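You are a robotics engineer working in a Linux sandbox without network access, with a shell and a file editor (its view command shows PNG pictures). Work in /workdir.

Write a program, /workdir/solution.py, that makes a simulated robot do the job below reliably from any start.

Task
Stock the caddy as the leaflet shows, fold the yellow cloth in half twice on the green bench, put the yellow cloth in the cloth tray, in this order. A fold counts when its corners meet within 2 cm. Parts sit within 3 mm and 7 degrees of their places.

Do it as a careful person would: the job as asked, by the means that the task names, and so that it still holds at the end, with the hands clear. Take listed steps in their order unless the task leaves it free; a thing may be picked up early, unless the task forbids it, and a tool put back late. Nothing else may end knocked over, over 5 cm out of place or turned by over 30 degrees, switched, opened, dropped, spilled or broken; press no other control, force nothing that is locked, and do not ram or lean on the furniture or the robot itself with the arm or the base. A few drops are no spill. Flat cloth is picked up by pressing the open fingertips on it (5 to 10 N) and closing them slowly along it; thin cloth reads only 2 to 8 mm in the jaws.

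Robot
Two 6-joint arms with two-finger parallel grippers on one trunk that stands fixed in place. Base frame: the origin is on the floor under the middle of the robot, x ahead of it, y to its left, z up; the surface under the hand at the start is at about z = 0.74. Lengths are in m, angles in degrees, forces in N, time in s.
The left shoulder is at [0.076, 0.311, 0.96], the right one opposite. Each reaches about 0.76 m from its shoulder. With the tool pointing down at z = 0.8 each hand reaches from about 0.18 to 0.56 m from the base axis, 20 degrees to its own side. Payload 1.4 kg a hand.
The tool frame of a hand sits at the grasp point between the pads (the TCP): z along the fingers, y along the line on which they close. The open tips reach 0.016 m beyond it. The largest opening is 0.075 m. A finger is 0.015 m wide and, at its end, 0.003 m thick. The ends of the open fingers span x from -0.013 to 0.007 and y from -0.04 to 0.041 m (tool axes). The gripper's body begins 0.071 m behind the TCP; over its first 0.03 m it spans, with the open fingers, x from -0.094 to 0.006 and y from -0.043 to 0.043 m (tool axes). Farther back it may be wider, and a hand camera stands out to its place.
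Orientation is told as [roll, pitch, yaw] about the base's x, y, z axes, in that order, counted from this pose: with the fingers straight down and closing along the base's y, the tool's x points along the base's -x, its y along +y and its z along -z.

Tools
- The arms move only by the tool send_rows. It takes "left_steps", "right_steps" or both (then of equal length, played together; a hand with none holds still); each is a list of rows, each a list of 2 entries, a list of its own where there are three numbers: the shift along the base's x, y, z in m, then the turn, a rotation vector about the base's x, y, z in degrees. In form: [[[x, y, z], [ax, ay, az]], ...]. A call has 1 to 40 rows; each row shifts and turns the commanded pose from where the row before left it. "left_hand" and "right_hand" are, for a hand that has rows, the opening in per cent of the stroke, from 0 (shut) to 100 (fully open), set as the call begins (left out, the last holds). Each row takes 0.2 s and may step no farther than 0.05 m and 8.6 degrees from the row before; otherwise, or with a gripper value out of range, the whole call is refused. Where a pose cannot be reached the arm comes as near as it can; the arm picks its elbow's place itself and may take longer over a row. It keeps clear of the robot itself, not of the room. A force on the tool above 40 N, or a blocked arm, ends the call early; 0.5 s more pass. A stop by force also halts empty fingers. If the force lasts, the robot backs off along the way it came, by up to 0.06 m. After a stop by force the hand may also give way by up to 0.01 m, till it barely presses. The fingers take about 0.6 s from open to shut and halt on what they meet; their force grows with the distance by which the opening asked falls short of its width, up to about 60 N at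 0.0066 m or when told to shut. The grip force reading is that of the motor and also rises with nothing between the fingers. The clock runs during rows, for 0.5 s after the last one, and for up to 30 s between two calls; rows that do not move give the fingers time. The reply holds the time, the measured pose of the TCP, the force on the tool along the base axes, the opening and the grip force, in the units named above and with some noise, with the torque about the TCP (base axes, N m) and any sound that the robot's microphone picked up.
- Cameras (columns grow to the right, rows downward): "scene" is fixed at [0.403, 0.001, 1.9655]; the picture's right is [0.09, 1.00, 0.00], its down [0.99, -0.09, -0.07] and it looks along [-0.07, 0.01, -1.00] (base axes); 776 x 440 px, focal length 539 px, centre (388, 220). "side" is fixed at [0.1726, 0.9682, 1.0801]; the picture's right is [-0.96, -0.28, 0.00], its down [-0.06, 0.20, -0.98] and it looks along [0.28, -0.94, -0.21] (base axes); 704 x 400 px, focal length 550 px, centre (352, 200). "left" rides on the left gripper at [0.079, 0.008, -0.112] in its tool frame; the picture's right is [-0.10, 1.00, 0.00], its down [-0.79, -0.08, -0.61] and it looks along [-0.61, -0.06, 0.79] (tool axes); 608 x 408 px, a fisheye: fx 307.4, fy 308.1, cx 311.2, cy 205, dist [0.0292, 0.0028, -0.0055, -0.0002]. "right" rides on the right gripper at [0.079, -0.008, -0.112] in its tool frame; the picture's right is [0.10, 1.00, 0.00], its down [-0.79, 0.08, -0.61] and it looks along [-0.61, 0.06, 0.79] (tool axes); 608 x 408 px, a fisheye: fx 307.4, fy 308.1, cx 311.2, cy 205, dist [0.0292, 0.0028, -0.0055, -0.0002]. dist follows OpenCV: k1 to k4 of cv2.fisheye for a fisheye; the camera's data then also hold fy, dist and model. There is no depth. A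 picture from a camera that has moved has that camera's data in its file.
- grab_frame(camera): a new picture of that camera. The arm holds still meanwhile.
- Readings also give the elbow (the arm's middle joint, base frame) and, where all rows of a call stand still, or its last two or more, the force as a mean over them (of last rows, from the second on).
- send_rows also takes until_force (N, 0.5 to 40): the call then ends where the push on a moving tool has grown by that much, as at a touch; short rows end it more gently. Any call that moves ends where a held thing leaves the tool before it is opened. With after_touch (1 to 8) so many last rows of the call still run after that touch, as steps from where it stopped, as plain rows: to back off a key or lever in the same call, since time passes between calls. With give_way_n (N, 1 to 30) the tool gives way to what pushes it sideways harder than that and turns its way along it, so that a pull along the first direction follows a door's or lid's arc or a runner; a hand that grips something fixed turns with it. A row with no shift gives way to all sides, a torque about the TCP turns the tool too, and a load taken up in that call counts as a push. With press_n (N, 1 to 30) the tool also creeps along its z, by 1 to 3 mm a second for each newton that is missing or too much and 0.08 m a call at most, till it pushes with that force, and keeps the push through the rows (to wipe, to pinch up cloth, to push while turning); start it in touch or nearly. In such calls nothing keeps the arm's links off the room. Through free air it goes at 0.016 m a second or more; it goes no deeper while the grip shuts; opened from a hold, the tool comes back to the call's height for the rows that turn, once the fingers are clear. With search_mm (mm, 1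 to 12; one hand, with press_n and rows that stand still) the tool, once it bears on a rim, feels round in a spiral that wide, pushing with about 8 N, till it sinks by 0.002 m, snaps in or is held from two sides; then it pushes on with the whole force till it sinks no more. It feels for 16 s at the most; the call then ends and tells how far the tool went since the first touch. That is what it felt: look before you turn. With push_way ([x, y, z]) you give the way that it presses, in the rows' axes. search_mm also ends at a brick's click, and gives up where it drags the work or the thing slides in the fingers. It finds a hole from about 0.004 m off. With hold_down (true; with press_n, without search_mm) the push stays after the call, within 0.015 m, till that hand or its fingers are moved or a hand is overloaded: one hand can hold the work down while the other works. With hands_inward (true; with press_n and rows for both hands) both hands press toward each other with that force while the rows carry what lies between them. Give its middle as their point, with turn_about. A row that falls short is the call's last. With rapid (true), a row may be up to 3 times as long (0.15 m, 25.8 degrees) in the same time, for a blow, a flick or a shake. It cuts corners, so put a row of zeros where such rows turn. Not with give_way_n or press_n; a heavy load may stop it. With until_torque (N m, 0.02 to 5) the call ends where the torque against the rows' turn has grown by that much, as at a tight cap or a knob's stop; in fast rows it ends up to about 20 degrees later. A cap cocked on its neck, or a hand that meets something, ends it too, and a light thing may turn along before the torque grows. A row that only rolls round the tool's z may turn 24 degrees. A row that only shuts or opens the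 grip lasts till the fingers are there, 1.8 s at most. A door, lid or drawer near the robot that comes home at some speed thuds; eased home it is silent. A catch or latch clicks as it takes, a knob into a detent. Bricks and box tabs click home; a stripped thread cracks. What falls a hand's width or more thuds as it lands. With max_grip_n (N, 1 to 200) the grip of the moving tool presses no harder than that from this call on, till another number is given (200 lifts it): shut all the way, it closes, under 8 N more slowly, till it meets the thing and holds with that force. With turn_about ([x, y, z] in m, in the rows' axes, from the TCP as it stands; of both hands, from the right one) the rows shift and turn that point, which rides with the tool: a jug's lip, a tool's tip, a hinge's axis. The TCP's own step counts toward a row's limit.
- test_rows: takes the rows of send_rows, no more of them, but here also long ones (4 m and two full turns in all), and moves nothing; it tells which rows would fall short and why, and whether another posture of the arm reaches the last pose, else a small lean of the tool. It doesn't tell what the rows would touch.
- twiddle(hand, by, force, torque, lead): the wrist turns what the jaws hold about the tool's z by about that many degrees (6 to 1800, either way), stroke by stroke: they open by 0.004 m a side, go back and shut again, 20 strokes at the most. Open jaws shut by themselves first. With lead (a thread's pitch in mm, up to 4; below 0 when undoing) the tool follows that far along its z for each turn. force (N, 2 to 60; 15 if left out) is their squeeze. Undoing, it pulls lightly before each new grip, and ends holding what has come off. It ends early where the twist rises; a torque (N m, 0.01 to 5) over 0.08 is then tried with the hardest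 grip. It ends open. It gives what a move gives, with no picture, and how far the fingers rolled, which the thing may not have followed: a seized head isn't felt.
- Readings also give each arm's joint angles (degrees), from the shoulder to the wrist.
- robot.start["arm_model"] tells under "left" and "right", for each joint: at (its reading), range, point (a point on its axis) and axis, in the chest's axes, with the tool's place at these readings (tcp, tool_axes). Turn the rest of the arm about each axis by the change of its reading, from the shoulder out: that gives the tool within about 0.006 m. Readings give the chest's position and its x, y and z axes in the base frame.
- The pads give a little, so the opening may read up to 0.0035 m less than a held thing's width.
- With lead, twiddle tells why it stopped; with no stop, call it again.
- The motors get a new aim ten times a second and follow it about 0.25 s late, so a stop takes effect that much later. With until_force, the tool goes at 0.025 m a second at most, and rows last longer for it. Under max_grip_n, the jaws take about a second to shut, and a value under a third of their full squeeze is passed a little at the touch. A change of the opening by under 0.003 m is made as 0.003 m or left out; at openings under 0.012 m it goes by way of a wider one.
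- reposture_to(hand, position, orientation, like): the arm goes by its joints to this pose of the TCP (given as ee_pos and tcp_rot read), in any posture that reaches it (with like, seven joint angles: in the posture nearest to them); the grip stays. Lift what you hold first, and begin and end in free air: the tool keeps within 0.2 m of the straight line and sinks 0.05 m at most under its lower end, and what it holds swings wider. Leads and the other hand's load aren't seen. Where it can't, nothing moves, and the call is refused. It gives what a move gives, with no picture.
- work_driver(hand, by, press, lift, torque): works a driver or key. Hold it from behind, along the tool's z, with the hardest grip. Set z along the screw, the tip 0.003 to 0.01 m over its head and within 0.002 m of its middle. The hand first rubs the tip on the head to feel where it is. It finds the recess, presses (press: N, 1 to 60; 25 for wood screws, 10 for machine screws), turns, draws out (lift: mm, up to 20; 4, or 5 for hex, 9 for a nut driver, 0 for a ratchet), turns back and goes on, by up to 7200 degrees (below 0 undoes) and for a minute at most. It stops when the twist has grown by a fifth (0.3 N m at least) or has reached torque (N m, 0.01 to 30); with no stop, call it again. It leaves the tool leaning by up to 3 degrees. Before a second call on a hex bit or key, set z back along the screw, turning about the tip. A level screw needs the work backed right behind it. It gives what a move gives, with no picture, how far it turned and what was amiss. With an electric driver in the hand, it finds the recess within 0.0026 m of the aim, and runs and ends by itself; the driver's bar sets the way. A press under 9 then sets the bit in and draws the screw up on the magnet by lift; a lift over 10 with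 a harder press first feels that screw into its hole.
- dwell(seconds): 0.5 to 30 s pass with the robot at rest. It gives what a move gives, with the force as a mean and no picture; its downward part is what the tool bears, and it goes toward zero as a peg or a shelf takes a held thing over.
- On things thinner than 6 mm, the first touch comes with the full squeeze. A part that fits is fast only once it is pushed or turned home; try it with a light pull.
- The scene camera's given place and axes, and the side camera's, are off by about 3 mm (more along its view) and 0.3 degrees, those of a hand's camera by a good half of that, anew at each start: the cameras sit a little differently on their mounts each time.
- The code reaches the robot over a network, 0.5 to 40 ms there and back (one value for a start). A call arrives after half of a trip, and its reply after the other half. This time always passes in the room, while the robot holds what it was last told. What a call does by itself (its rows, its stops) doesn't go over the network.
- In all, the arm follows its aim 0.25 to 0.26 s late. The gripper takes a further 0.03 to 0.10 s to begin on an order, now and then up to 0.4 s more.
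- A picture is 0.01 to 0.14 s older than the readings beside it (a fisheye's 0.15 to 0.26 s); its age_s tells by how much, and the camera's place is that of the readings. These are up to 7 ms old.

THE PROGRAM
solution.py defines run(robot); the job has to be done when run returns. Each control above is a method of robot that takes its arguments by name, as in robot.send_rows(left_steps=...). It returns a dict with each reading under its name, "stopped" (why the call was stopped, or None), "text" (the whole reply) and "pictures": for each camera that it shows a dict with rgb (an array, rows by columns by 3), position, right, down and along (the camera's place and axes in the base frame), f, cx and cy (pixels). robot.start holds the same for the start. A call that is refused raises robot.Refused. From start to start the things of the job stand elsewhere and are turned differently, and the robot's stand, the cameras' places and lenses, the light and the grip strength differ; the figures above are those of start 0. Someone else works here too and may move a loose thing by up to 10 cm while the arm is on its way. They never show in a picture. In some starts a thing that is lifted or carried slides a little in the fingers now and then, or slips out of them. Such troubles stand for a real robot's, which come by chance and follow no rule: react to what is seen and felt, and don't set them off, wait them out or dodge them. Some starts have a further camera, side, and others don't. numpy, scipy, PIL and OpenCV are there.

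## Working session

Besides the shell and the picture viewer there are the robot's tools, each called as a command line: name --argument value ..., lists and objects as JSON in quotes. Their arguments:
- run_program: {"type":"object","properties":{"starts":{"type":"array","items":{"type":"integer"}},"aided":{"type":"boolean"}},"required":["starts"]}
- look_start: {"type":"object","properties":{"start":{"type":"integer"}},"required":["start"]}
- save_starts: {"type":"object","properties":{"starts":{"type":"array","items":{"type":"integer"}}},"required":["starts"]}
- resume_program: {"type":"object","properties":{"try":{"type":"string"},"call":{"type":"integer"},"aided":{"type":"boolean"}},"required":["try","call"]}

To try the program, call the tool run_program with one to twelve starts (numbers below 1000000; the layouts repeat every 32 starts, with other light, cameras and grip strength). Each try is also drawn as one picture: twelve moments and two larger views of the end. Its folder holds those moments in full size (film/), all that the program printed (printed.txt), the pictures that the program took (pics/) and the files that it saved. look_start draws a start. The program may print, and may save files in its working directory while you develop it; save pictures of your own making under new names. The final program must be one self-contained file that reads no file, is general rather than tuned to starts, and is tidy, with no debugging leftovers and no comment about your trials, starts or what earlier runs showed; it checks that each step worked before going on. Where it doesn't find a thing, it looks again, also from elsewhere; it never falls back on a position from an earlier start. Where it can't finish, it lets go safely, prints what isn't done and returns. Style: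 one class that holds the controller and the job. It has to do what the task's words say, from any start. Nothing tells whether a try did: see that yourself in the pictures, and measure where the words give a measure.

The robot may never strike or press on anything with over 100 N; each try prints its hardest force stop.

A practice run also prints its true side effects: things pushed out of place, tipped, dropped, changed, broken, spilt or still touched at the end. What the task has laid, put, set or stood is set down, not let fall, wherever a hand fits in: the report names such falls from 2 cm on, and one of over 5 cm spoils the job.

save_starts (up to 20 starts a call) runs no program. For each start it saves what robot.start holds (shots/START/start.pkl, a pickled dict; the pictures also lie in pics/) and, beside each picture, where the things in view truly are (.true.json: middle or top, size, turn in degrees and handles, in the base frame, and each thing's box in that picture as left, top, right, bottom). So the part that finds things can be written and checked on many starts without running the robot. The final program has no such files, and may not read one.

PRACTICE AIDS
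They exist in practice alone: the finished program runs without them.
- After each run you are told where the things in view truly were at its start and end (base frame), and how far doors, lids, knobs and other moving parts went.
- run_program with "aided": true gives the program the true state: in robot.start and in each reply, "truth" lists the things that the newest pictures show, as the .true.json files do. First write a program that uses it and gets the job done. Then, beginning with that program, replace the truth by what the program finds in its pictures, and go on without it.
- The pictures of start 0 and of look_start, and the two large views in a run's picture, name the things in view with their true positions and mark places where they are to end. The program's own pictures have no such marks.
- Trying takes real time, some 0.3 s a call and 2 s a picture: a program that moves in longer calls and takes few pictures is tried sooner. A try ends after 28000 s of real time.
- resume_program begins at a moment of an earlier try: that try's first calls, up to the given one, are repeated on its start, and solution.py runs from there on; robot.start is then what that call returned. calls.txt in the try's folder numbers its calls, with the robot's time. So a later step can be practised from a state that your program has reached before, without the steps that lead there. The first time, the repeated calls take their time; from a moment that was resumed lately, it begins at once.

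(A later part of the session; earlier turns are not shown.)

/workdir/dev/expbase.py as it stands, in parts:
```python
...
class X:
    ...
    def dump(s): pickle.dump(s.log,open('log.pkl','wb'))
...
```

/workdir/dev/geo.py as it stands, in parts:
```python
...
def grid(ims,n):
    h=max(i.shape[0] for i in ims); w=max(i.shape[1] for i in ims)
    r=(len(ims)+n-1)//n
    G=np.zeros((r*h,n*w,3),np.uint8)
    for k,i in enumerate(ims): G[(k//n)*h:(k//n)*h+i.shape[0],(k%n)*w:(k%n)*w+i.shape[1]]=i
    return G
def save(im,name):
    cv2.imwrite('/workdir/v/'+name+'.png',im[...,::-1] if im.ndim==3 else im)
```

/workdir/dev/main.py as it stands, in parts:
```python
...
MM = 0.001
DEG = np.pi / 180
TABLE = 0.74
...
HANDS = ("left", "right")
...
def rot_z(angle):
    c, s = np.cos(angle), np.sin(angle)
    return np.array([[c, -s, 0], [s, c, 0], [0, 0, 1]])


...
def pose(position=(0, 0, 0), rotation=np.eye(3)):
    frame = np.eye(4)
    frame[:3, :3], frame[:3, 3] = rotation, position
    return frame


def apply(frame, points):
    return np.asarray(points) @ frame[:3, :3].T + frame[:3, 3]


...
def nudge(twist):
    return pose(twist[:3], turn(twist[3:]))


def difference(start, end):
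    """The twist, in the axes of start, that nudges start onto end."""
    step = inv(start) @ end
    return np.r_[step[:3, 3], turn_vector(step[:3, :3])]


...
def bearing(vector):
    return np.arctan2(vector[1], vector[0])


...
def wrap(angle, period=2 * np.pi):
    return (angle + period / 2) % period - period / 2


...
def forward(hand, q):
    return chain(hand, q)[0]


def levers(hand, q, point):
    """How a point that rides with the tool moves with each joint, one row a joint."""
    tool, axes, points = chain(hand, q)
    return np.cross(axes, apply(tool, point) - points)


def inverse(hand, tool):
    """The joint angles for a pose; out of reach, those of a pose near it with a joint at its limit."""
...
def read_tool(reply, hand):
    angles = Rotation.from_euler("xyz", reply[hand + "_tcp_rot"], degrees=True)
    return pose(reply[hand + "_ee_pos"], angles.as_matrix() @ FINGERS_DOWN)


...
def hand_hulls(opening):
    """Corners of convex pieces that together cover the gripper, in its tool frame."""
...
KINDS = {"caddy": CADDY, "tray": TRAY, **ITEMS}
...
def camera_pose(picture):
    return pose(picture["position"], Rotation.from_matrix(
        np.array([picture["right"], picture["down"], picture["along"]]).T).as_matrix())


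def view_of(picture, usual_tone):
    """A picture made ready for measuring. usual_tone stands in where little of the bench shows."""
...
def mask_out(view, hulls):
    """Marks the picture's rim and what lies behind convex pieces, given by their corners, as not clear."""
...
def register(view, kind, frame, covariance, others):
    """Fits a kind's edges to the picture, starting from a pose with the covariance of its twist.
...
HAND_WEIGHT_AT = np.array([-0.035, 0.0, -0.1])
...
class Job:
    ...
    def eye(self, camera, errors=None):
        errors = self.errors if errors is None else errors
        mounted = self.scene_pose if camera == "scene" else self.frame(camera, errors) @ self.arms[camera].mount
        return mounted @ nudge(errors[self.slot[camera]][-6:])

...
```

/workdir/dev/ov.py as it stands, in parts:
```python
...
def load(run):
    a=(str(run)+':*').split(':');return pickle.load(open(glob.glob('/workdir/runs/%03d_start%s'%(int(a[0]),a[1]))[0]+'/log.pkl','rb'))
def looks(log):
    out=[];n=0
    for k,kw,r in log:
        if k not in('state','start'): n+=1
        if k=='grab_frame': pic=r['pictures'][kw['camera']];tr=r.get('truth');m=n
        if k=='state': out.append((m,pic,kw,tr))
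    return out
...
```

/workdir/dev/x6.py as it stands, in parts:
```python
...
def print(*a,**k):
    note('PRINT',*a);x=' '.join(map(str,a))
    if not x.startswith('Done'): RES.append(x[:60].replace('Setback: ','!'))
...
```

run_program --starts '[320,321,322,323,325,327,328,330,333,337,339,349]' --aided true

```text
start 320: the program ran to its end; ended at 178 s after 109 calls; force stops 0; side effects: none; picture: runs/043_start320/film.png
truly, at the start (base frame, m): caddy middle [0.508, 0.238, 0.757], turned 108.0 degrees; blue tissue pack middle [0.32, 0.267, 0.775], turned -176.0 degrees; red air blower middle [0.333, 0.189, 0.797], turned 102.0 degrees; dropper bottle middle [0.339, 0.366, 0.787], turned -124.0 degrees; purple inspection torch middle [0.305, 0.123, 0.775], turned 41.0 degrees; swab tube middle [0.27, 0.195, 0.779], turned -106.0 degrees; finger cot jar middle [0.382, 0.081, 0.77], turned 83.0 degrees; yellow cloth middle [0.419, -0.131, 0.742], its own corners [[0.257, 0.002, 0.741], [0.287, -0.293, 0.741], [0.579, -0.248, 0.741], [0.553, 0.018, 0.741]], 95% lying open; green bench top [0.58, -0.1, 0.74], turned 90.0 degrees; cloth tray top [0.423, -0.43, 0.744], turned 53.0 degrees; cloth tray middle [0.423, -0.43, 0.751], turned -127.0 degrees; caddy leaflet middle [0.743, 0.067, 0.873], turned -96.0 degrees
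truly, at the end (base frame, m): caddy middle [0.508, 0.238, 0.757], turned 108.0 degrees; blue tissue pack middle [0.32, 0.267, 0.775], turned -176.0 degrees; red air blower middle [0.333, 0.189, 0.797], turned 102.0 degrees; dropper bottle middle [0.339, 0.366, 0.787], turned -124.0 degrees; purple inspection torch middle [0.305, 0.123, 0.775], turned 41.0 degrees; swab tube middle [0.27, 0.195, 0.779], turned -106.0 degrees; finger cot jar middle [0.382, 0.081, 0.77], turned 83.0 degrees; yellow cloth middle [0.419, -0.131, 0.742], its own corners [[0.257, 0.002, 0.741], [0.287, -0.293, 0.741], [0.579, -0.248, 0.741], [0.553, 0.018, 0.741]], 95% lying open; green bench top [0.58, -0.1, 0.74], turned 90.0 degrees; cloth tray top [0.423, -0.43, 0.744], turned 53.0 degrees; cloth tray middle [0.423, -0.43, 0.751], turned -127.0 degrees
t t t t t t t t t t t t t c t t c c t t c t t t t t c c c c c c c c

start 321: the program ran to its end; ended at 176 s after 109 calls; force stops 0; side effects: none; picture: runs/043_start321/film.png
truly, at the start (base frame, m): caddy middle [0.55, 0.396, 0.757], turned 105.0 degrees; blue tissue pack middle [0.383, 0.228, 0.775], turned 70.0 degrees; red air blower middle [0.351, 0.383, 0.797], turned -12.0 degrees; dropper bottle middle [0.46, 0.213, 0.787], turned -88.0 degrees; purple inspection torch middle [0.347, 0.325, 0.775], turned -138.0 degrees; swab tube middle [0.38, 0.578, 0.779], turned -74.0 degrees; finger cot jar middle [0.376, 0.459, 0.77], turned -136.0 degrees; yellow cloth middle [0.481, 0.053, 0.742], its own corners [[0.337, 0.204, 0.741], [0.331, -0.092, 0.741], [0.626, -0.083, 0.741], [0.632, 0.184, 0.741]], 95% lying open; green bench top [0.63, 0.05, 0.74], turned 90.0 degrees; cloth tray top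 [0.546, -0.315, 0.744], turned 95.0 degrees
truly, at the end (base frame, m): caddy middle [0.55, 0.396, 0.757], turned 105.0 degrees; blue tissue pack middle [0.383, 0.228, 0.775], turned 70.0 degrees; red air blower middle [0.351, 0.383, 0.797], turned -12.0 degrees; dropper bottle middle [0.46, 0.213, 0.787], turned -88.0 degrees; purple inspection torch middle [0.347, 0.325, 0.775], turned -138.0 degrees; swab tube middle [0.38, 0.578, 0.779], turned -74.0 degrees; finger cot jar middle [0.376, 0.459, 0.77], turned -136.0 degrees; yellow cloth middle [0.481, 0.053, 0.742], its own corners [[0.337, 0.204, 0.741], [0.331, -0.092, 0.741], [0.626, -0.083, 0.741], [0.632, 0.184, 0.741]], 95% lying open; green bench top [0.63, 0.05, 0.74], turned 90.0 degrees; cloth tray top [0.546, -0.315, 0.744], turned 95.0 degrees
t t t t t t t t t t t t t t t t t t t t t - t t t - c c t c c c c c

start 322: the program ran to its end; ended at 182 s after 109 calls; force stops 0; side effects: none; picture: runs/043_start322/film.png
truly, at the start (base frame, m): caddy middle [0.548, 0.305, 0.757], turned -89.0 degrees; blue tissue pack middle [0.617, 0.46, 0.775], turned 7.0 degrees; red air blower middle [0.368, 0.268, 0.797], turned -15.0 degrees; dropper bottle middle [0.439, 0.423, 0.787], turned 166.0 degrees; purple inspection torch middle [0.349, 0.333, 0.775], turned 126.0 degrees; swab tube middle [0.441, 0.327, 0.779], turned 150.0 degrees; finger cot jar middle [0.318, 0.428, 0.77], turned 28.0 degrees; yellow cloth middle [0.444, 0.034, 0.742], its own corners [[0.302, 0.188, 0.741], [0.291, -0.108, 0.741], [0.587, -0.103, 0.741], [0.597, 0.163, 0.741]], 94% lying open; green bench top [0.63, 0.05, 0.74], turned 90.0 degrees; cloth tray top [0.417, -0.247, 0.744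], turned 113.0 degrees; cloth tray middle [0.417, -0.247, 0.751], turned -67.0 degrees
truly, at the end (base frame, m): caddy middle [0.548, 0.305, 0.757], turned -89.0 degrees; blue tissue pack middle [0.617, 0.46, 0.775], turned 7.0 degrees; red air blower middle [0.368, 0.268, 0.797], turned -15.0 degrees; dropper bottle middle [0.439, 0.423, 0.787], turned 166.0 degrees; purple inspection torch middle [0.349, 0.333, 0.775], turned 126.0 degrees; swab tube middle [0.441, 0.327, 0.779], turned 150.0 degrees; finger cot jar middle [0.318, 0.428, 0.77], turned 28.0 degrees; yellow cloth middle [0.444, 0.034, 0.742], its own corners [[0.302, 0.188, 0.741], [0.291, -0.108, 0.741], [0.587, -0.103, 0.741], [0.597, 0.163, 0.741]], 94% lying open; green bench top [0.63, 0.05, 0.74], turned 90.0 degrees; cloth tray top [0.417, -0.247, 0.744], turned 113.0 degrees; cloth tray middle [0.417, -0.247, 0.751], turned -67.0 degrees
t t t t t t t t t t t t t t t t t t t t - t t t t t c c c c c c c c

start 323: the program ran to its end; ended at 199 s after 109 calls; force stops 0; side effects: none; picture: runs/043_start323/film.png
truly, at the start (base frame, m): caddy middle [0.551, 0.327, 0.757], turned 92.0 degrees; blue tissue pack middle [0.369, 0.578, 0.775], turned -3.0 degrees; red air blower middle [0.496, 0.544, 0.797], turned -48.0 degrees; dropper bottle middle [0.377, 0.332, 0.787], turned 12.0 degrees; purple inspection torch middle [0.445, 0.308, 0.775], turned 104.0 degrees; swab tube middle [0.417, 0.39, 0.779], turned 87.0 degrees; finger cot jar middle [0.325, 0.434, 0.77], turned 38.0 degrees; yellow cloth middle [0.471, 0.031, 0.742], its own corners [[0.326, 0.181, 0.741], [0.321, -0.115, 0.741], [0.617, -0.104, 0.741], [0.622, 0.163, 0.741]], 95%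 lying open; green bench top [0.68, 0.05, 0.74], turned 90.0 degrees; cloth tray top [0.537, -0.242, 0.744], turned 102.0 degrees; cloth tray middle [0.537, -0.242, 0.751], turned -78.0 degrees
truly, at the end (base frame, m): caddy middle [0.551, 0.327, 0.757], turned 92.0 degrees; blue tissue pack middle [0.369, 0.578, 0.775], turned -3.0 degrees; red air blower middle [0.496, 0.544, 0.797], turned -48.0 degrees; dropper bottle middle [0.377, 0.332, 0.787], turned 12.0 degrees; purple inspection torch middle [0.445, 0.308, 0.775], turned 104.0 degrees; swab tube middle [0.417, 0.39, 0.779], turned 87.0 degrees; finger cot jar middle [0.325, 0.434, 0.77], turned 38.0 degrees; yellow cloth middle [0.471, 0.031, 0.742], its own corners [[0.326, 0.181, 0.741], [0.321, -0.115, 0.741], [0.617, -0.104, 0.741], [0.622, 0.163, 0.741]], 95% lying open; green bench top [0.68, 0.05, 0.74], turned 90.0 degrees; cloth tray top [0.537, -0.242, 0.744], turned 102.0 degrees
t t t t t t t t t t - t t t t t t t t t t t t t t t c t c t c t c c

start 325: the program ran to its end; ended at 162 s after 109 calls; force stops 0; side effects: none; picture: runs/043_start325/film.png
truly, at the start (base frame, m): caddy middle [0.607, 0.167, 0.757], turned 38.0 degrees; blue tissue pack middle [0.38, 0.29, 0.775], turned 171.0 degrees; red air blower middle [0.424, 0.122, 0.797], turned -13.0 degrees; dropper bottle middle [0.349, 0.055, 0.787], turned -2.0 degrees; purple inspection torch middle [0.395, 0.201, 0.775], turned 65.0 degrees; swab tube middle [0.53, 0.014, 0.779], turned -175.0 degrees; finger cot jar middle [0.417, 0.363, 0.77], turned 143.0 degrees; yellow cloth middle [0.563, -0.16, 0.742], its own corners [[0.416, -0.012, 0.741], [0.416, -0.307, 0.741], [0.711, -0.292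, 0.741], [0.712, -0.026, 0.741]], 94% lying open; green bench top [0.68, -0.15, 0.74], turned 90.0 degrees; cloth tray top [0.562, -0.51, 0.744], turned 111.0 degrees
truly, at the end (base frame, m): caddy middle [0.607, 0.167, 0.757], turned 38.0 degrees; blue tissue pack middle [0.38, 0.29, 0.775], turned 171.0 degrees; red air blower middle [0.424, 0.122, 0.797], turned -13.0 degrees; dropper bottle middle [0.349, 0.055, 0.787], turned -2.0 degrees; purple inspection torch middle [0.395, 0.201, 0.775], turned 65.0 degrees; swab tube middle [0.53, 0.014, 0.779], turned -175.0 degrees; finger cot jar middle [0.417, 0.363, 0.77], turned 143.0 degrees; yellow cloth middle [0.563, -0.16, 0.742], its own corners [[0.416, -0.012, 0.741], [0.416, -0.307, 0.741], [0.711, -0.292, 0.741], [0.712, -0.026, 0.741]], 94% lying open; green bench top [0.68, -0.15, 0.74], turned 90.0 degrees; cloth tray top [0.562, -0.51, 0.744], turned 111.0 degrees; cloth tray middle [0.562, -0.51, 0.751], turned -69.0 degrees
t t t t t t t t t t t t t t t t t t t t t t t t t t - c c c c c c -

start 327: the program ran to its end; ended at 173 s after 109 calls; force stops 0; side effects: none; picture: runs/043_start327/film.png
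truly, at the start (base frame, m): caddy middle [0.574, 0.314, 0.757], turned 98.0 degrees; blue tissue pack middle [0.458, 0.481, 0.775], turned 38.0 degrees; red air blower middle [0.371, 0.548, 0.797], turned 51.0 degrees; dropper bottle middle [0.38, 0.383, 0.787], turned 57.0 degrees; purple inspection torch middle [0.302, 0.396, 0.775], turned -173.0 degrees; swab tube middle [0.286, 0.45, 0.779], turned 27.0 degrees; finger cot jar middle [0.385, 0.454, 0.77], turned -137.0 degrees; yellow cloth middle [0.488, 0.025, 0.742], its own corners [[0.329, 0.161, 0.741], [0.353, -0.134, 0.741], [0.646, -0.095, 0.741], [0.625, 0.171, 0.741]], 95% lying open; green bench top [0.63, 0.05, 0.74], turned 90.0 degrees; cloth tray top [0.421, -0.315, 0.744], turned 101.0 degrees; cloth tray middle [0.421, -0.315, 0.751], turned -79.0 degrees
truly, at the end (base frame, m): caddy middle [0.574, 0.314, 0.757], turned 98.0 degrees; blue tissue pack middle [0.458, 0.481, 0.775], turned 38.0 degrees; red air blower middle [0.371, 0.548, 0.797], turned 51.0 degrees; dropper bottle middle [0.38, 0.383, 0.787], turned 57.0 degrees; purple inspection torch middle [0.302, 0.396, 0.775], turned -173.0 degrees; swab tube middle [0.286, 0.45, 0.779], turned 27.0 degrees; finger cot jar middle [0.385, 0.454, 0.77], turned -137.0 degrees; yellow cloth middle [0.488, 0.025, 0.742], its own corners [[0.329, 0.161, 0.741], [0.353, -0.134, 0.741], [0.646, -0.095, 0.741], [0.625, 0.171, 0.741]], 95% lying open; green bench top [0.63, 0.05, 0.74], turned 90.0 degrees; cloth tray top [0.421, -0.315, 0.744], turned 101.0 degrees; cloth tray middle [0.421, -0.315, 0.751], turned -79.0 degrees
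t t t t t t t t t t t t t t t t t t t t t t t t t - c c c c c c c c

start 328: the program ran to its end; ended at 191 s after 109 calls; force stops 0; side effects: none; picture: runs/043_start328/film.png
truly, at the start (base frame, m): caddy middle [0.455, 0.276, 0.757], turned 70.0 degrees; blue tissue pack middle [0.415, 0.441, 0.775], turned -5.0 degrees; red air blower middle [0.292, 0.154, 0.797], turned -24.0 degrees; dropper bottle middle [0.242, 0.404, 0.787], turned -74.0 degrees; purple inspection torch middle [0.251, 0.333, 0.775], turned 140.0 degrees; swab tube middle [0.225, 0.268, 0.779], turned -17.0 degrees; finger cot jar middle [0.218, 0.076, 0.77], turned -155.0 degrees; yellow cloth middle [0.395, -0.133, 0.742], its own corners [[0.248, 0.016, 0.741], [0.247, -0.28, 0.741], [0.542, -0.266, 0.741], [0.544, 0.001, 0.741]], 95% lying open; green bench top [0.58, -0.1, 0.74], turned 90.0 degrees; cloth tray top [0.405, -0.456, 0.744], turned 105.0 degrees; cloth tray middle [0.405, -0.456, 0.751], turned -75.0 degrees
truly, at the end (base frame, m): caddy middle [0.455, 0.276, 0.757], turned 70.0 degrees; blue tissue pack middle [0.415, 0.441, 0.775], turned -5.0 degrees; red air blower middle [0.292, 0.154, 0.797], turned -24.0 degrees; dropper bottle middle [0.242, 0.404, 0.787], turned -74.0 degrees; purple inspection torch middle [0.251, 0.333, 0.775], turned 140.0 degrees; swab tube middle [0.225, 0.268, 0.779], turned -17.0 degrees; finger cot jar middle [0.218, 0.076, 0.77], turned -155.0 degrees; yellow cloth middle [0.395, -0.133, 0.742], its own corners [[0.248, 0.016, 0.741], [0.247, -0.28, 0.741], [0.542, -0.266, 0.741], [0.544, 0.001, 0.741]], 95% lying open; green bench top [0.58, -0.1, 0.74], turned 90.0 degrees; cloth tray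 top [0.405, -0.456, 0.744], turned 105.0 degrees; cloth tray middle [0.405, -0.456, 0.751], turned -75.0 degrees
t t t t t t t t t t t t t t t t c t t t t t t t t c c c c c - c c c

start 330: the program ran to its end; ended at 185 s after 109 calls; force stops 0; side effects: none; picture: runs/043_start330/film.png
truly, at the start (base frame, m): caddy middle [0.67, 0.238, 0.757], turned 75.0 degrees; blue tissue pack middle [0.497, 0.405, 0.775], turned -139.0 degrees; red air blower middle [0.507, 0.227, 0.797], turned 137.0 degrees; dropper bottle middle [0.408, 0.38, 0.787], turned 135.0 degrees; purple inspection torch middle [0.526, 0.155, 0.775], turned -29.0 degrees; swab tube middle [0.462, 0.164, 0.779], turned -123.0 degrees; finger cot jar middle [0.405, 0.234, 0.77], turned 8.0 degrees; yellow cloth middle [0.601, -0.083, 0.742], its own corners [[0.459, 0.07, 0.741], [0.449, -0.225, 0.741], [0.744, -0.22, 0.741], [0.754, 0.046, 0.741]], 94% lying open; green bench top [0.73, -0.05, 0.74], turned 90.0 degrees; cloth tray top [0.573, -0.418, 0.744], turned 97.0 degrees
truly, at the end (base frame, m): caddy middle [0.67, 0.238, 0.757], turned 75.0 degrees; blue tissue pack middle [0.497, 0.405, 0.775], turned -139.0 degrees; red air blower middle [0.507, 0.227, 0.797], turned 137.0 degrees; dropper bottle middle [0.408, 0.38, 0.787], turned 135.0 degrees; purple inspection torch middle [0.526, 0.155, 0.775], turned -29.0 degrees; swab tube middle [0.462, 0.164, 0.779], turned -123.0 degrees; finger cot jar middle [0.405, 0.234, 0.77], turned 8.0 degrees; yellow cloth middle [0.601, -0.083, 0.742], its own corners [[0.459, 0.07, 0.741], [0.449, -0.225, 0.741], [0.744, -0.22, 0.741], [0.754, 0.046, 0.741]], 94% lying open; green bench top [0.73,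 -0.05, 0.74], turned 90.0 degrees; cloth tray top [0.573, -0.418, 0.744], turned 97.0 degrees; cloth tray middle [0.573, -0.418, 0.751], turned -83.0 degrees
t t t t t t t t t t t t t t t t t t t t t t t t t t c c c c c c c c

start 333: the program ran to its end; ended at 177 s after 109 calls; force stops 0; side effects: none; picture: runs/043_start333/film.png
truly, at the start (base frame, m): caddy middle [0.528, 0.235, 0.757], turned -67.0 degrees; blue tissue pack middle [0.283, 0.237, 0.775], turned 116.0 degrees; red air blower middle [0.359, 0.18, 0.797], turned -145.0 degrees; dropper bottle middle [0.426, 0.061, 0.787], turned -177.0 degrees; purple inspection torch middle [0.368, 0.246, 0.775], turned 26.0 degrees; swab tube middle [0.36, 0.071, 0.779], turned 149.0 degrees; finger cot jar middle [0.223, -0.042, 0.77], turned 82.0 degrees; yellow cloth middle [0.441, -0.143, 0.742], its own corners [[0.293, 0.005, 0.741], [0.294, -0.291, 0.741], [0.589, -0.275, 0.741], [0.589, -0.008, 0.741]], 96% lying open; green bench top [0.58, -0.15, 0.74], turned 90.0 degrees; cloth tray top [0.372, -0.493, 0.744], turned 74.0 degrees; cloth tray middle [0.372, -0.493, 0.751], turned -106.0 degrees; red grating case middle [0.35, 0.81, 0.749], turned -98.0 degrees; black prism case middle [0.46, 0.8, 0.75], turned -80.0 degrees
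truly, at the end (base frame, m): caddy middle [0.528, 0.235, 0.757], turned -67.0 degrees; blue tissue pack middle [0.283, 0.237, 0.775], turned 116.0 degrees; red air blower middle [0.359, 0.18, 0.797], turned -145.0 degrees; dropper bottle middle [0.426, 0.061, 0.787], turned -177.0 degrees; purple inspection torch middle [0.368, 0.246, 0.775], turned 26.0 degrees; swab tube middle [0.36, 0.071, 0.779], turned 149.0 degrees; finger cot jar middle [0.223, -0.042, 0.77], turned 82.0 degrees; yellow cloth middle [0.441, -0.143, 0.742], its own corners [[0.293, 0.005, 0.741], [0.294, -0.291, 0.741], [0.589, -0.275, 0.741], [0.589, -0.008, 0.741]], 96% lying open; green bench top [0.58, -0.15, 0.74], turned 90.0 degrees; cloth tray top [0.372, -0.493, 0.744], turned 74.0 degrees; cloth tray middle [0.372, -0.493, 0.751], turned -106.0 degrees; red grating case middle [0.35, 0.81, 0.749], turned -98.0 degrees
- c t t t t t t - t t t t t t t t t t t t t t t t t c c c c c c c c

start 337: the program ran to its end; ended at 182 s after 109 calls; force stops 0; side effects: none; picture: runs/043_start337/film.png
truly, at the start (base frame, m): caddy middle [0.53, 0.14, 0.757], turned -10.0 degrees; blue tissue pack middle [0.29, 0.123, 0.775], turned -154.0 degrees; red air blower middle [0.327, 0.199, 0.797], turned -38.0 degrees; dropper bottle middle [0.348, 0.101, 0.787], turned -104.0 degrees; purple inspection torch middle [0.36, 0.414, 0.775], turned -158.0 degrees; swab tube middle [0.427, 0.301, 0.779], turned 116.0 degrees; finger cot jar middle [0.415, 0.452, 0.77], turned -90.0 degrees; yellow cloth middle [0.446, -0.147, 0.744], its own corners [[0.294, -0.004, 0.741], [0.312, -0.3, 0.743], [0.597, -0.263, 0.766], [0.59, -0.007, 0.741]], 91% lying open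; green bench top [0.63, -0.1, 0.74], turned 90.0 degrees; cloth tray top [0.473, -0.379, 0.744], turned 95.0 degrees; cloth tray middle [0.473, -0.379, 0.751], turned -85.0 degrees
truly, at the end (base frame, m): caddy middle [0.53, 0.14, 0.757], turned -10.0 degrees; blue tissue pack middle [0.29, 0.123, 0.775], turned -154.0 degrees; red air blower middle [0.327, 0.199, 0.797], turned -38.0 degrees; dropper bottle middle [0.348, 0.101, 0.787], turned -104.0 degrees; purple inspection torch middle [0.36, 0.414, 0.775], turned -158.0 degrees; swab tube middle [0.427, 0.301, 0.779], turned 116.0 degrees; finger cot jar middle [0.415, 0.452, 0.77], turned -90.0 degrees; yellow cloth middle [0.446, -0.147, 0.744], its own corners [[0.294, -0.004, 0.741], [0.312, -0.3, 0.743], [0.597, -0.263, 0.766], [0.59, -0.007, 0.741]], 91% lying open; green bench top [0.63, -0.1, 0.74], turned 90.0 degrees; cloth tray top [0.473, -0.379, 0.744], turned 95.0 degrees; cloth tray middle [0.473, -0.379, 0.751], turned -85.0 degrees
t t t t t t t t c t t t - - t c t t t t t t t t t t c c c c c c c c

start 339: the program ran to its end; ended at 174 s after 109 calls; force stops 0; side effects: none; picture: runs/043_start339/film.png
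truly, at the start (base frame, m): caddy middle [0.698, 0.357, 0.757], turned -88.0 degrees; blue tissue pack middle [0.523, 0.411, 0.775], turned -113.0 degrees; red air blower middle [0.42, 0.367, 0.797], turned 42.0 degrees; dropper bottle middle [0.451, 0.276, 0.787], turned -1.0 degrees; purple inspection torch middle [0.411, 0.49, 0.775], turned 164.0 degrees; swab tube middle [0.499, 0.317, 0.779], turned 59.0 degrees; finger cot jar middle [0.585, 0.282, 0.77], turned 53.0 degrees; yellow cloth middle [0.593, 0.027, 0.742], its own corners [[0.424, 0.15, 0.741], [0.471, -0.142, 0.741], [0.76, -0.08, 0.741], [0.718, 0.183, 0.741]], 95% lying open; green bench top [0.73, 0.05, 0.74], turned 90.0 degrees; cloth tray top [0.532, -0.315, 0.744], turned 75.0 degrees
truly, at the end (base frame, m): caddy middle [0.698, 0.357, 0.757], turned -88.0 degrees; blue tissue pack middle [0.523, 0.411, 0.775], turned -113.0 degrees; red air blower middle [0.42, 0.367, 0.797], turned 42.0 degrees; dropper bottle middle [0.451, 0.276, 0.787], turned -1.0 degrees; purple inspection torch middle [0.411, 0.49, 0.775], turned 164.0 degrees; swab tube middle [0.499, 0.317, 0.779], turned 59.0 degrees; finger cot jar middle [0.585, 0.282, 0.77], turned 53.0 degrees; yellow cloth middle [0.593, 0.027, 0.742], its own corners [[0.424, 0.15, 0.741], [0.471, -0.142, 0.741], [0.76, -0.08, 0.741], [0.718, 0.183, 0.741]], 95% lying open; green bench top [0.73, 0.05, 0.74], turned 90.0 degrees; cloth tray top [0.532, -0.315, 0.744], turned 75.0 degrees; cloth tray middle [0.532, -0.315, 0.751], turned -105.0 degrees
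- t - t - - t t t t t t t t t t t t t t t t t t t t c c c c c c c c

start 349: the program ran to its end; ended at 196 s after 111 calls; force stops 0; side effects: none; picture: runs/043_start349/film.png
truly, at the start (base frame, m): caddy middle [0.534, 0.373, 0.757], turned -53.0 degrees; blue tissue pack middle [0.345, 0.459, 0.775], turned 62.0 degrees; red air blower middle [0.509, 0.14, 0.797], turned 52.0 degrees; dropper bottle middle [0.343, 0.284, 0.787], turned 119.0 degrees; purple inspection torch middle [0.33, 0.197, 0.775], turned -144.0 degrees; swab tube middle [0.423, 0.214, 0.779], turned 150.0 degrees; finger cot jar middle [0.249, 0.204, 0.77], turned 116.0 degrees; yellow cloth middle [0.425, -0.063, 0.742], its own corners [[0.256, 0.06, 0.741], [0.303, -0.232, 0.741], [0.592, -0.171, 0.741], [0.551, 0.093, 0.741]], 95% lying open; green bench top [0.63, -0.05, 0.74], turned 90.0 degrees; cloth tray top [0.536, -0.376, 0.744], turned 111.0 degrees; cloth tray middle [0.536, -0.376, 0.751], turned -69.0 degrees
truly, at the end (base frame, m): caddy middle [0.534, 0.373, 0.757], turned -53.0 degrees; blue tissue pack middle [0.345, 0.459, 0.775], turned 62.0 degrees; red air blower middle [0.509, 0.14, 0.797], turned 52.0 degrees; dropper bottle middle [0.343, 0.284, 0.787], turned 119.0 degrees; purple inspection torch middle [0.33, 0.197, 0.775], turned -144.0 degrees; swab tube middle [0.423, 0.214, 0.779], turned 150.0 degrees; finger cot jar middle [0.249, 0.204, 0.77], turned 116.0 degrees; yellow cloth middle [0.425, -0.063, 0.742], its own corners [[0.256, 0.06, 0.741], [0.303, -0.232, 0.741], [0.592, -0.171, 0.741], [0.551, 0.093, 0.741]], 95% lying open; green bench top [0.63, -0.05, 0.74], turned 90.0 degrees; cloth tray top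 [0.536, -0.376, 0.744], turned 111.0 degrees; cloth tray middle [0.536, -0.376, 0.751], turned -69.0 degrees
t t t t t t t t t t t t t t t t t t t t t - t t t t c c c c c c c c
```

```bash
cd /workdir/dev; export OMP_NUM_THREADS=1 OPENBLAS_NUM_THREADS=1; cat > rr.py <<'E'
from ov import *
TN={'tray':'cloth tray','caddy':'caddy'}
def one(d):
    log=pickle.load(open(d+'/log.pkl','rb'));st0=log[0][2]
    L=looks(log);mount={h:inv(read_tool(st0,h))@camera_pose(st0['pictures'][h]) for h in HANDS};out=[];tone={h:np.array([-.2,-.18,4.6],np.float32) for h in HANDS}
    T={t['name']:t for m,p,st,tr in L for t in tr or []}
    for m,p,st,tr in L:
        c=st['camera']
        if c=='scene': continue
        v=view_of(p,tone[c]);tone[c]=v.tone;v.pose=st['eye'];v.shade=.8;own=hand_hulls(st['gap'][c]);mask_out(v,[apply(st['frames'][c],h) for h in own[:1]+own[3:]])
        for name in st['seen']&{'tray','caddy'}:
            f=st['frames'][name];others=[(KINDS[n],x) for n,x in st['frames'].items() if n in KINDS and n!=name]
            t=T[TN[name]];y=bearing(L[0][2]['frames'][name][:,0]);F=pose((*t.get('centre',t.get('top'))[:2],TABLE),rot_z(y+wrap(t['yaw']*DEG-y,np.pi/2)))
            fit=register(v,KINDS[name],f,np.diag([(1*MM)**2]*3+[(.5*DEG)**2]*3),others)
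            if fit is None: continue
            fit=register(v,KINDS[name],fit.pose,np.diag([(5*MM)**2]*3+[(2*DEG)**2]*3),others)
            if fit is None or fit.quality<.45 or fit.share<.4: continue
            q=inverse(c,camera_pose(p)@inv(mount[c]));lev=-levers(c,q,HAND_WEIGHT_AT)[:,2];k=name=='tray'
            def rel(e): return inv(forward(c,q+e[:6]+e[6:12]*lev-e[18:24]*st['slack'])@mount[c]@nudge(e[12:18]))@F@nudge(e[24+6*k:30+6*k])
            r0=rel(np.zeros(36));J=np.array([difference(r0,rel(1e-6*np.eye(36)[i]))/1e-6 for i in range(36)]).T
            out.append(dict(n=m,hand=c,name=name,A=J,y=difference(r0,inv(v.pose)@fit.pose),C=fit.covariance,q=q,qual=fit.quality,gauge=(f-F)[:2,3]*1000))
    return out
if __name__=='__main__':
    from multiprocessing import Pool
    cv2.setNumThreads(1);D=sorted(glob.glob('/workdir/runs/043_*'))
    with Pool(2) as p: R=dict(zip([d.split('/')[-1] for d in D],p.map(one,D,1)))
    pickle.dump(R,open('rr.pkl','wb'))
    for k,O in R.items(): print(k,len(O),np.mean([o['qual'] for o in O]).round(2),[o for o in O if o['name']=='tray'][-1]['gauge'].round(1),O[-1]['gauge'].round(1))
E
time python rr.py; python ov.py 43:321 "[10,13,16,19]" 
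```

```text
multiprocessing.pool.RemoteTraceback: 
"""
Traceback (most recent call last):
  File "/workdir/dev/rr.py", line 13, in one
    t=T[TN[name]];y=bearing(L[0][2]['frames'][name][:,0]);F=pose((*t.get('centre',t.get('top'))[:2],TABLE),rot_z(y+wrap(t['yaw']*DEG-y,np.pi/2)))
                            ~~~~~~~~~~~~~~~~~^^^^^^
KeyError: 'tray'
"""

The above exception was the direct cause of the following exception:

Traceback (most recent call last):
  File "/workdir/dev/rr.py", line 26, in <module>
    with Pool(2) as p: R=dict(zip([d.split('/')[-1] for d in D],p.map(one,D,1)))
                                                                ~~~~~^^^^^^^^^
KeyError: 'tray'

real	0m0.701s
user	0m0.741s
sys	0m0.199s
```

```bash
cd /workdir/dev; export OMP_NUM_THREADS=1 OPENBLAS_NUM_THREADS=1; sed -i "s/L\[0\]\[2\]\['frames'\]/L[-1][2]['frames']/" rr.py; time python rr.py; python ov.py 43:321 "range(8,20)" 
```

```text
043_start320 34 0.65 [-3.4  2.7] [-4.5  2.9]
043_start321 31 0.61 [-0.6  4. ] [-12.8   8.8]
043_start322 33 0.65 [-7.2 -4.6] [-3.1 -3. ]
043_start323 31 0.6 [-10.5  -2.2] [-1.9 -3.4]
043_start325 31 0.64 [ 7.9 -0.5] [ 2.2 -1.2]
043_start327 33 0.63 [-1.3  1.6] [3.1 2.9]
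043_start328 33 0.63 [-4.7 -0.2] [ 1.8 -0.6]
043_start330 32 0.62 [-0.5 -1.8] [ 3.1 -0.6]
043_start333 31 0.64 [1.9 1. ] [-1.7 -1. ]
043_start337 26 0.6 [ 6.4 -0.2] [ 3.9 -0.6]
043_start339 29 0.62 [-4.3 -7.7] [-6.8 -2.8]
043_start349 31 0.62 [-7.7  2.1] [-4.3  3. ]
real	0m23.471s
user	0m42.537s
sys	0m1.207s
```

View /workdir/v/a.png

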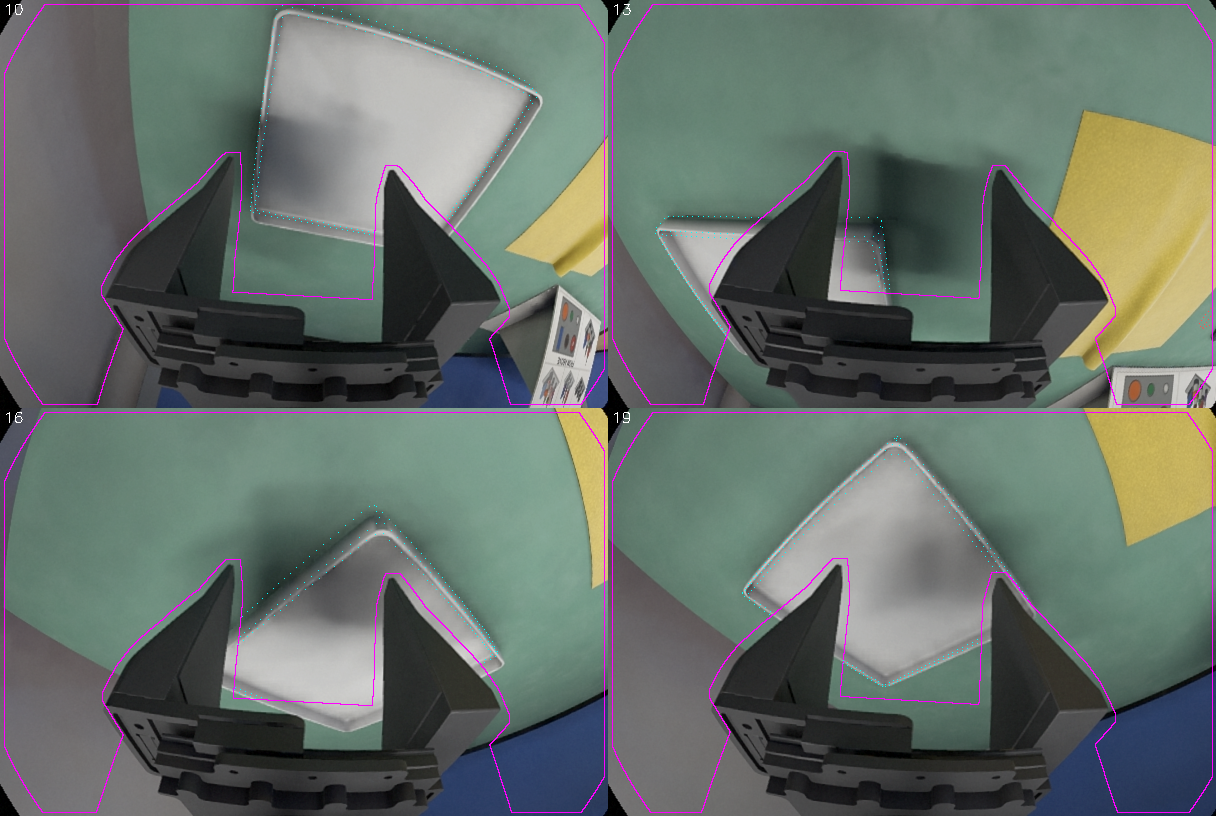

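```bash
cd /workdir/dev; export OMP_NUM_THREADS=1 OPENBLAS_NUM_THREADS=1; python - <<'E'
from ov import *
log=load('43:321');L=looks(log)
print([t for m,p,st,tr in L[:3] for t in tr if 'tray' in t['name']][:2])
ims=[]
for r,m,box in(('43:321',13,(30,180,330,340)),('43:321',19,(120,20,420,180)),('43:321',16,(250,90,550,250)),('43:321',10,(260,0,560,160))):
    p=[p for k,p,st,tr in L if k==m][0];im=p['rgb'][box[1]:box[3],box[0]:box[2]]
    lg=np.log(cv2.GaussianBlur(im.astype(np.float32),(0,0),.6)+20);h=np.clip((lg[...,0]-lg[...,1]+.3)*700,0,255).astype(np.uint8)
    ims+=[cv2.resize(im,None,fx=2,fy=2,interpolation=cv2.INTER_CUBIC),cv2.resize(np.dstack([h]*3),None,fx=2,fy=2)]
geo.save(geo.grid(ims[:6],2),'a')
E
```

```text
[{'name': 'cloth tray', 'top': [0.546, -0.315, 0.744], 'size': [0.208, 0.208], 'yaw': 95.0}, {'name': 'cloth tray', 'top': [0.546, -0.315, 0.744], 'size': [0.208, 0.208], 'yaw': 95.0}]
```

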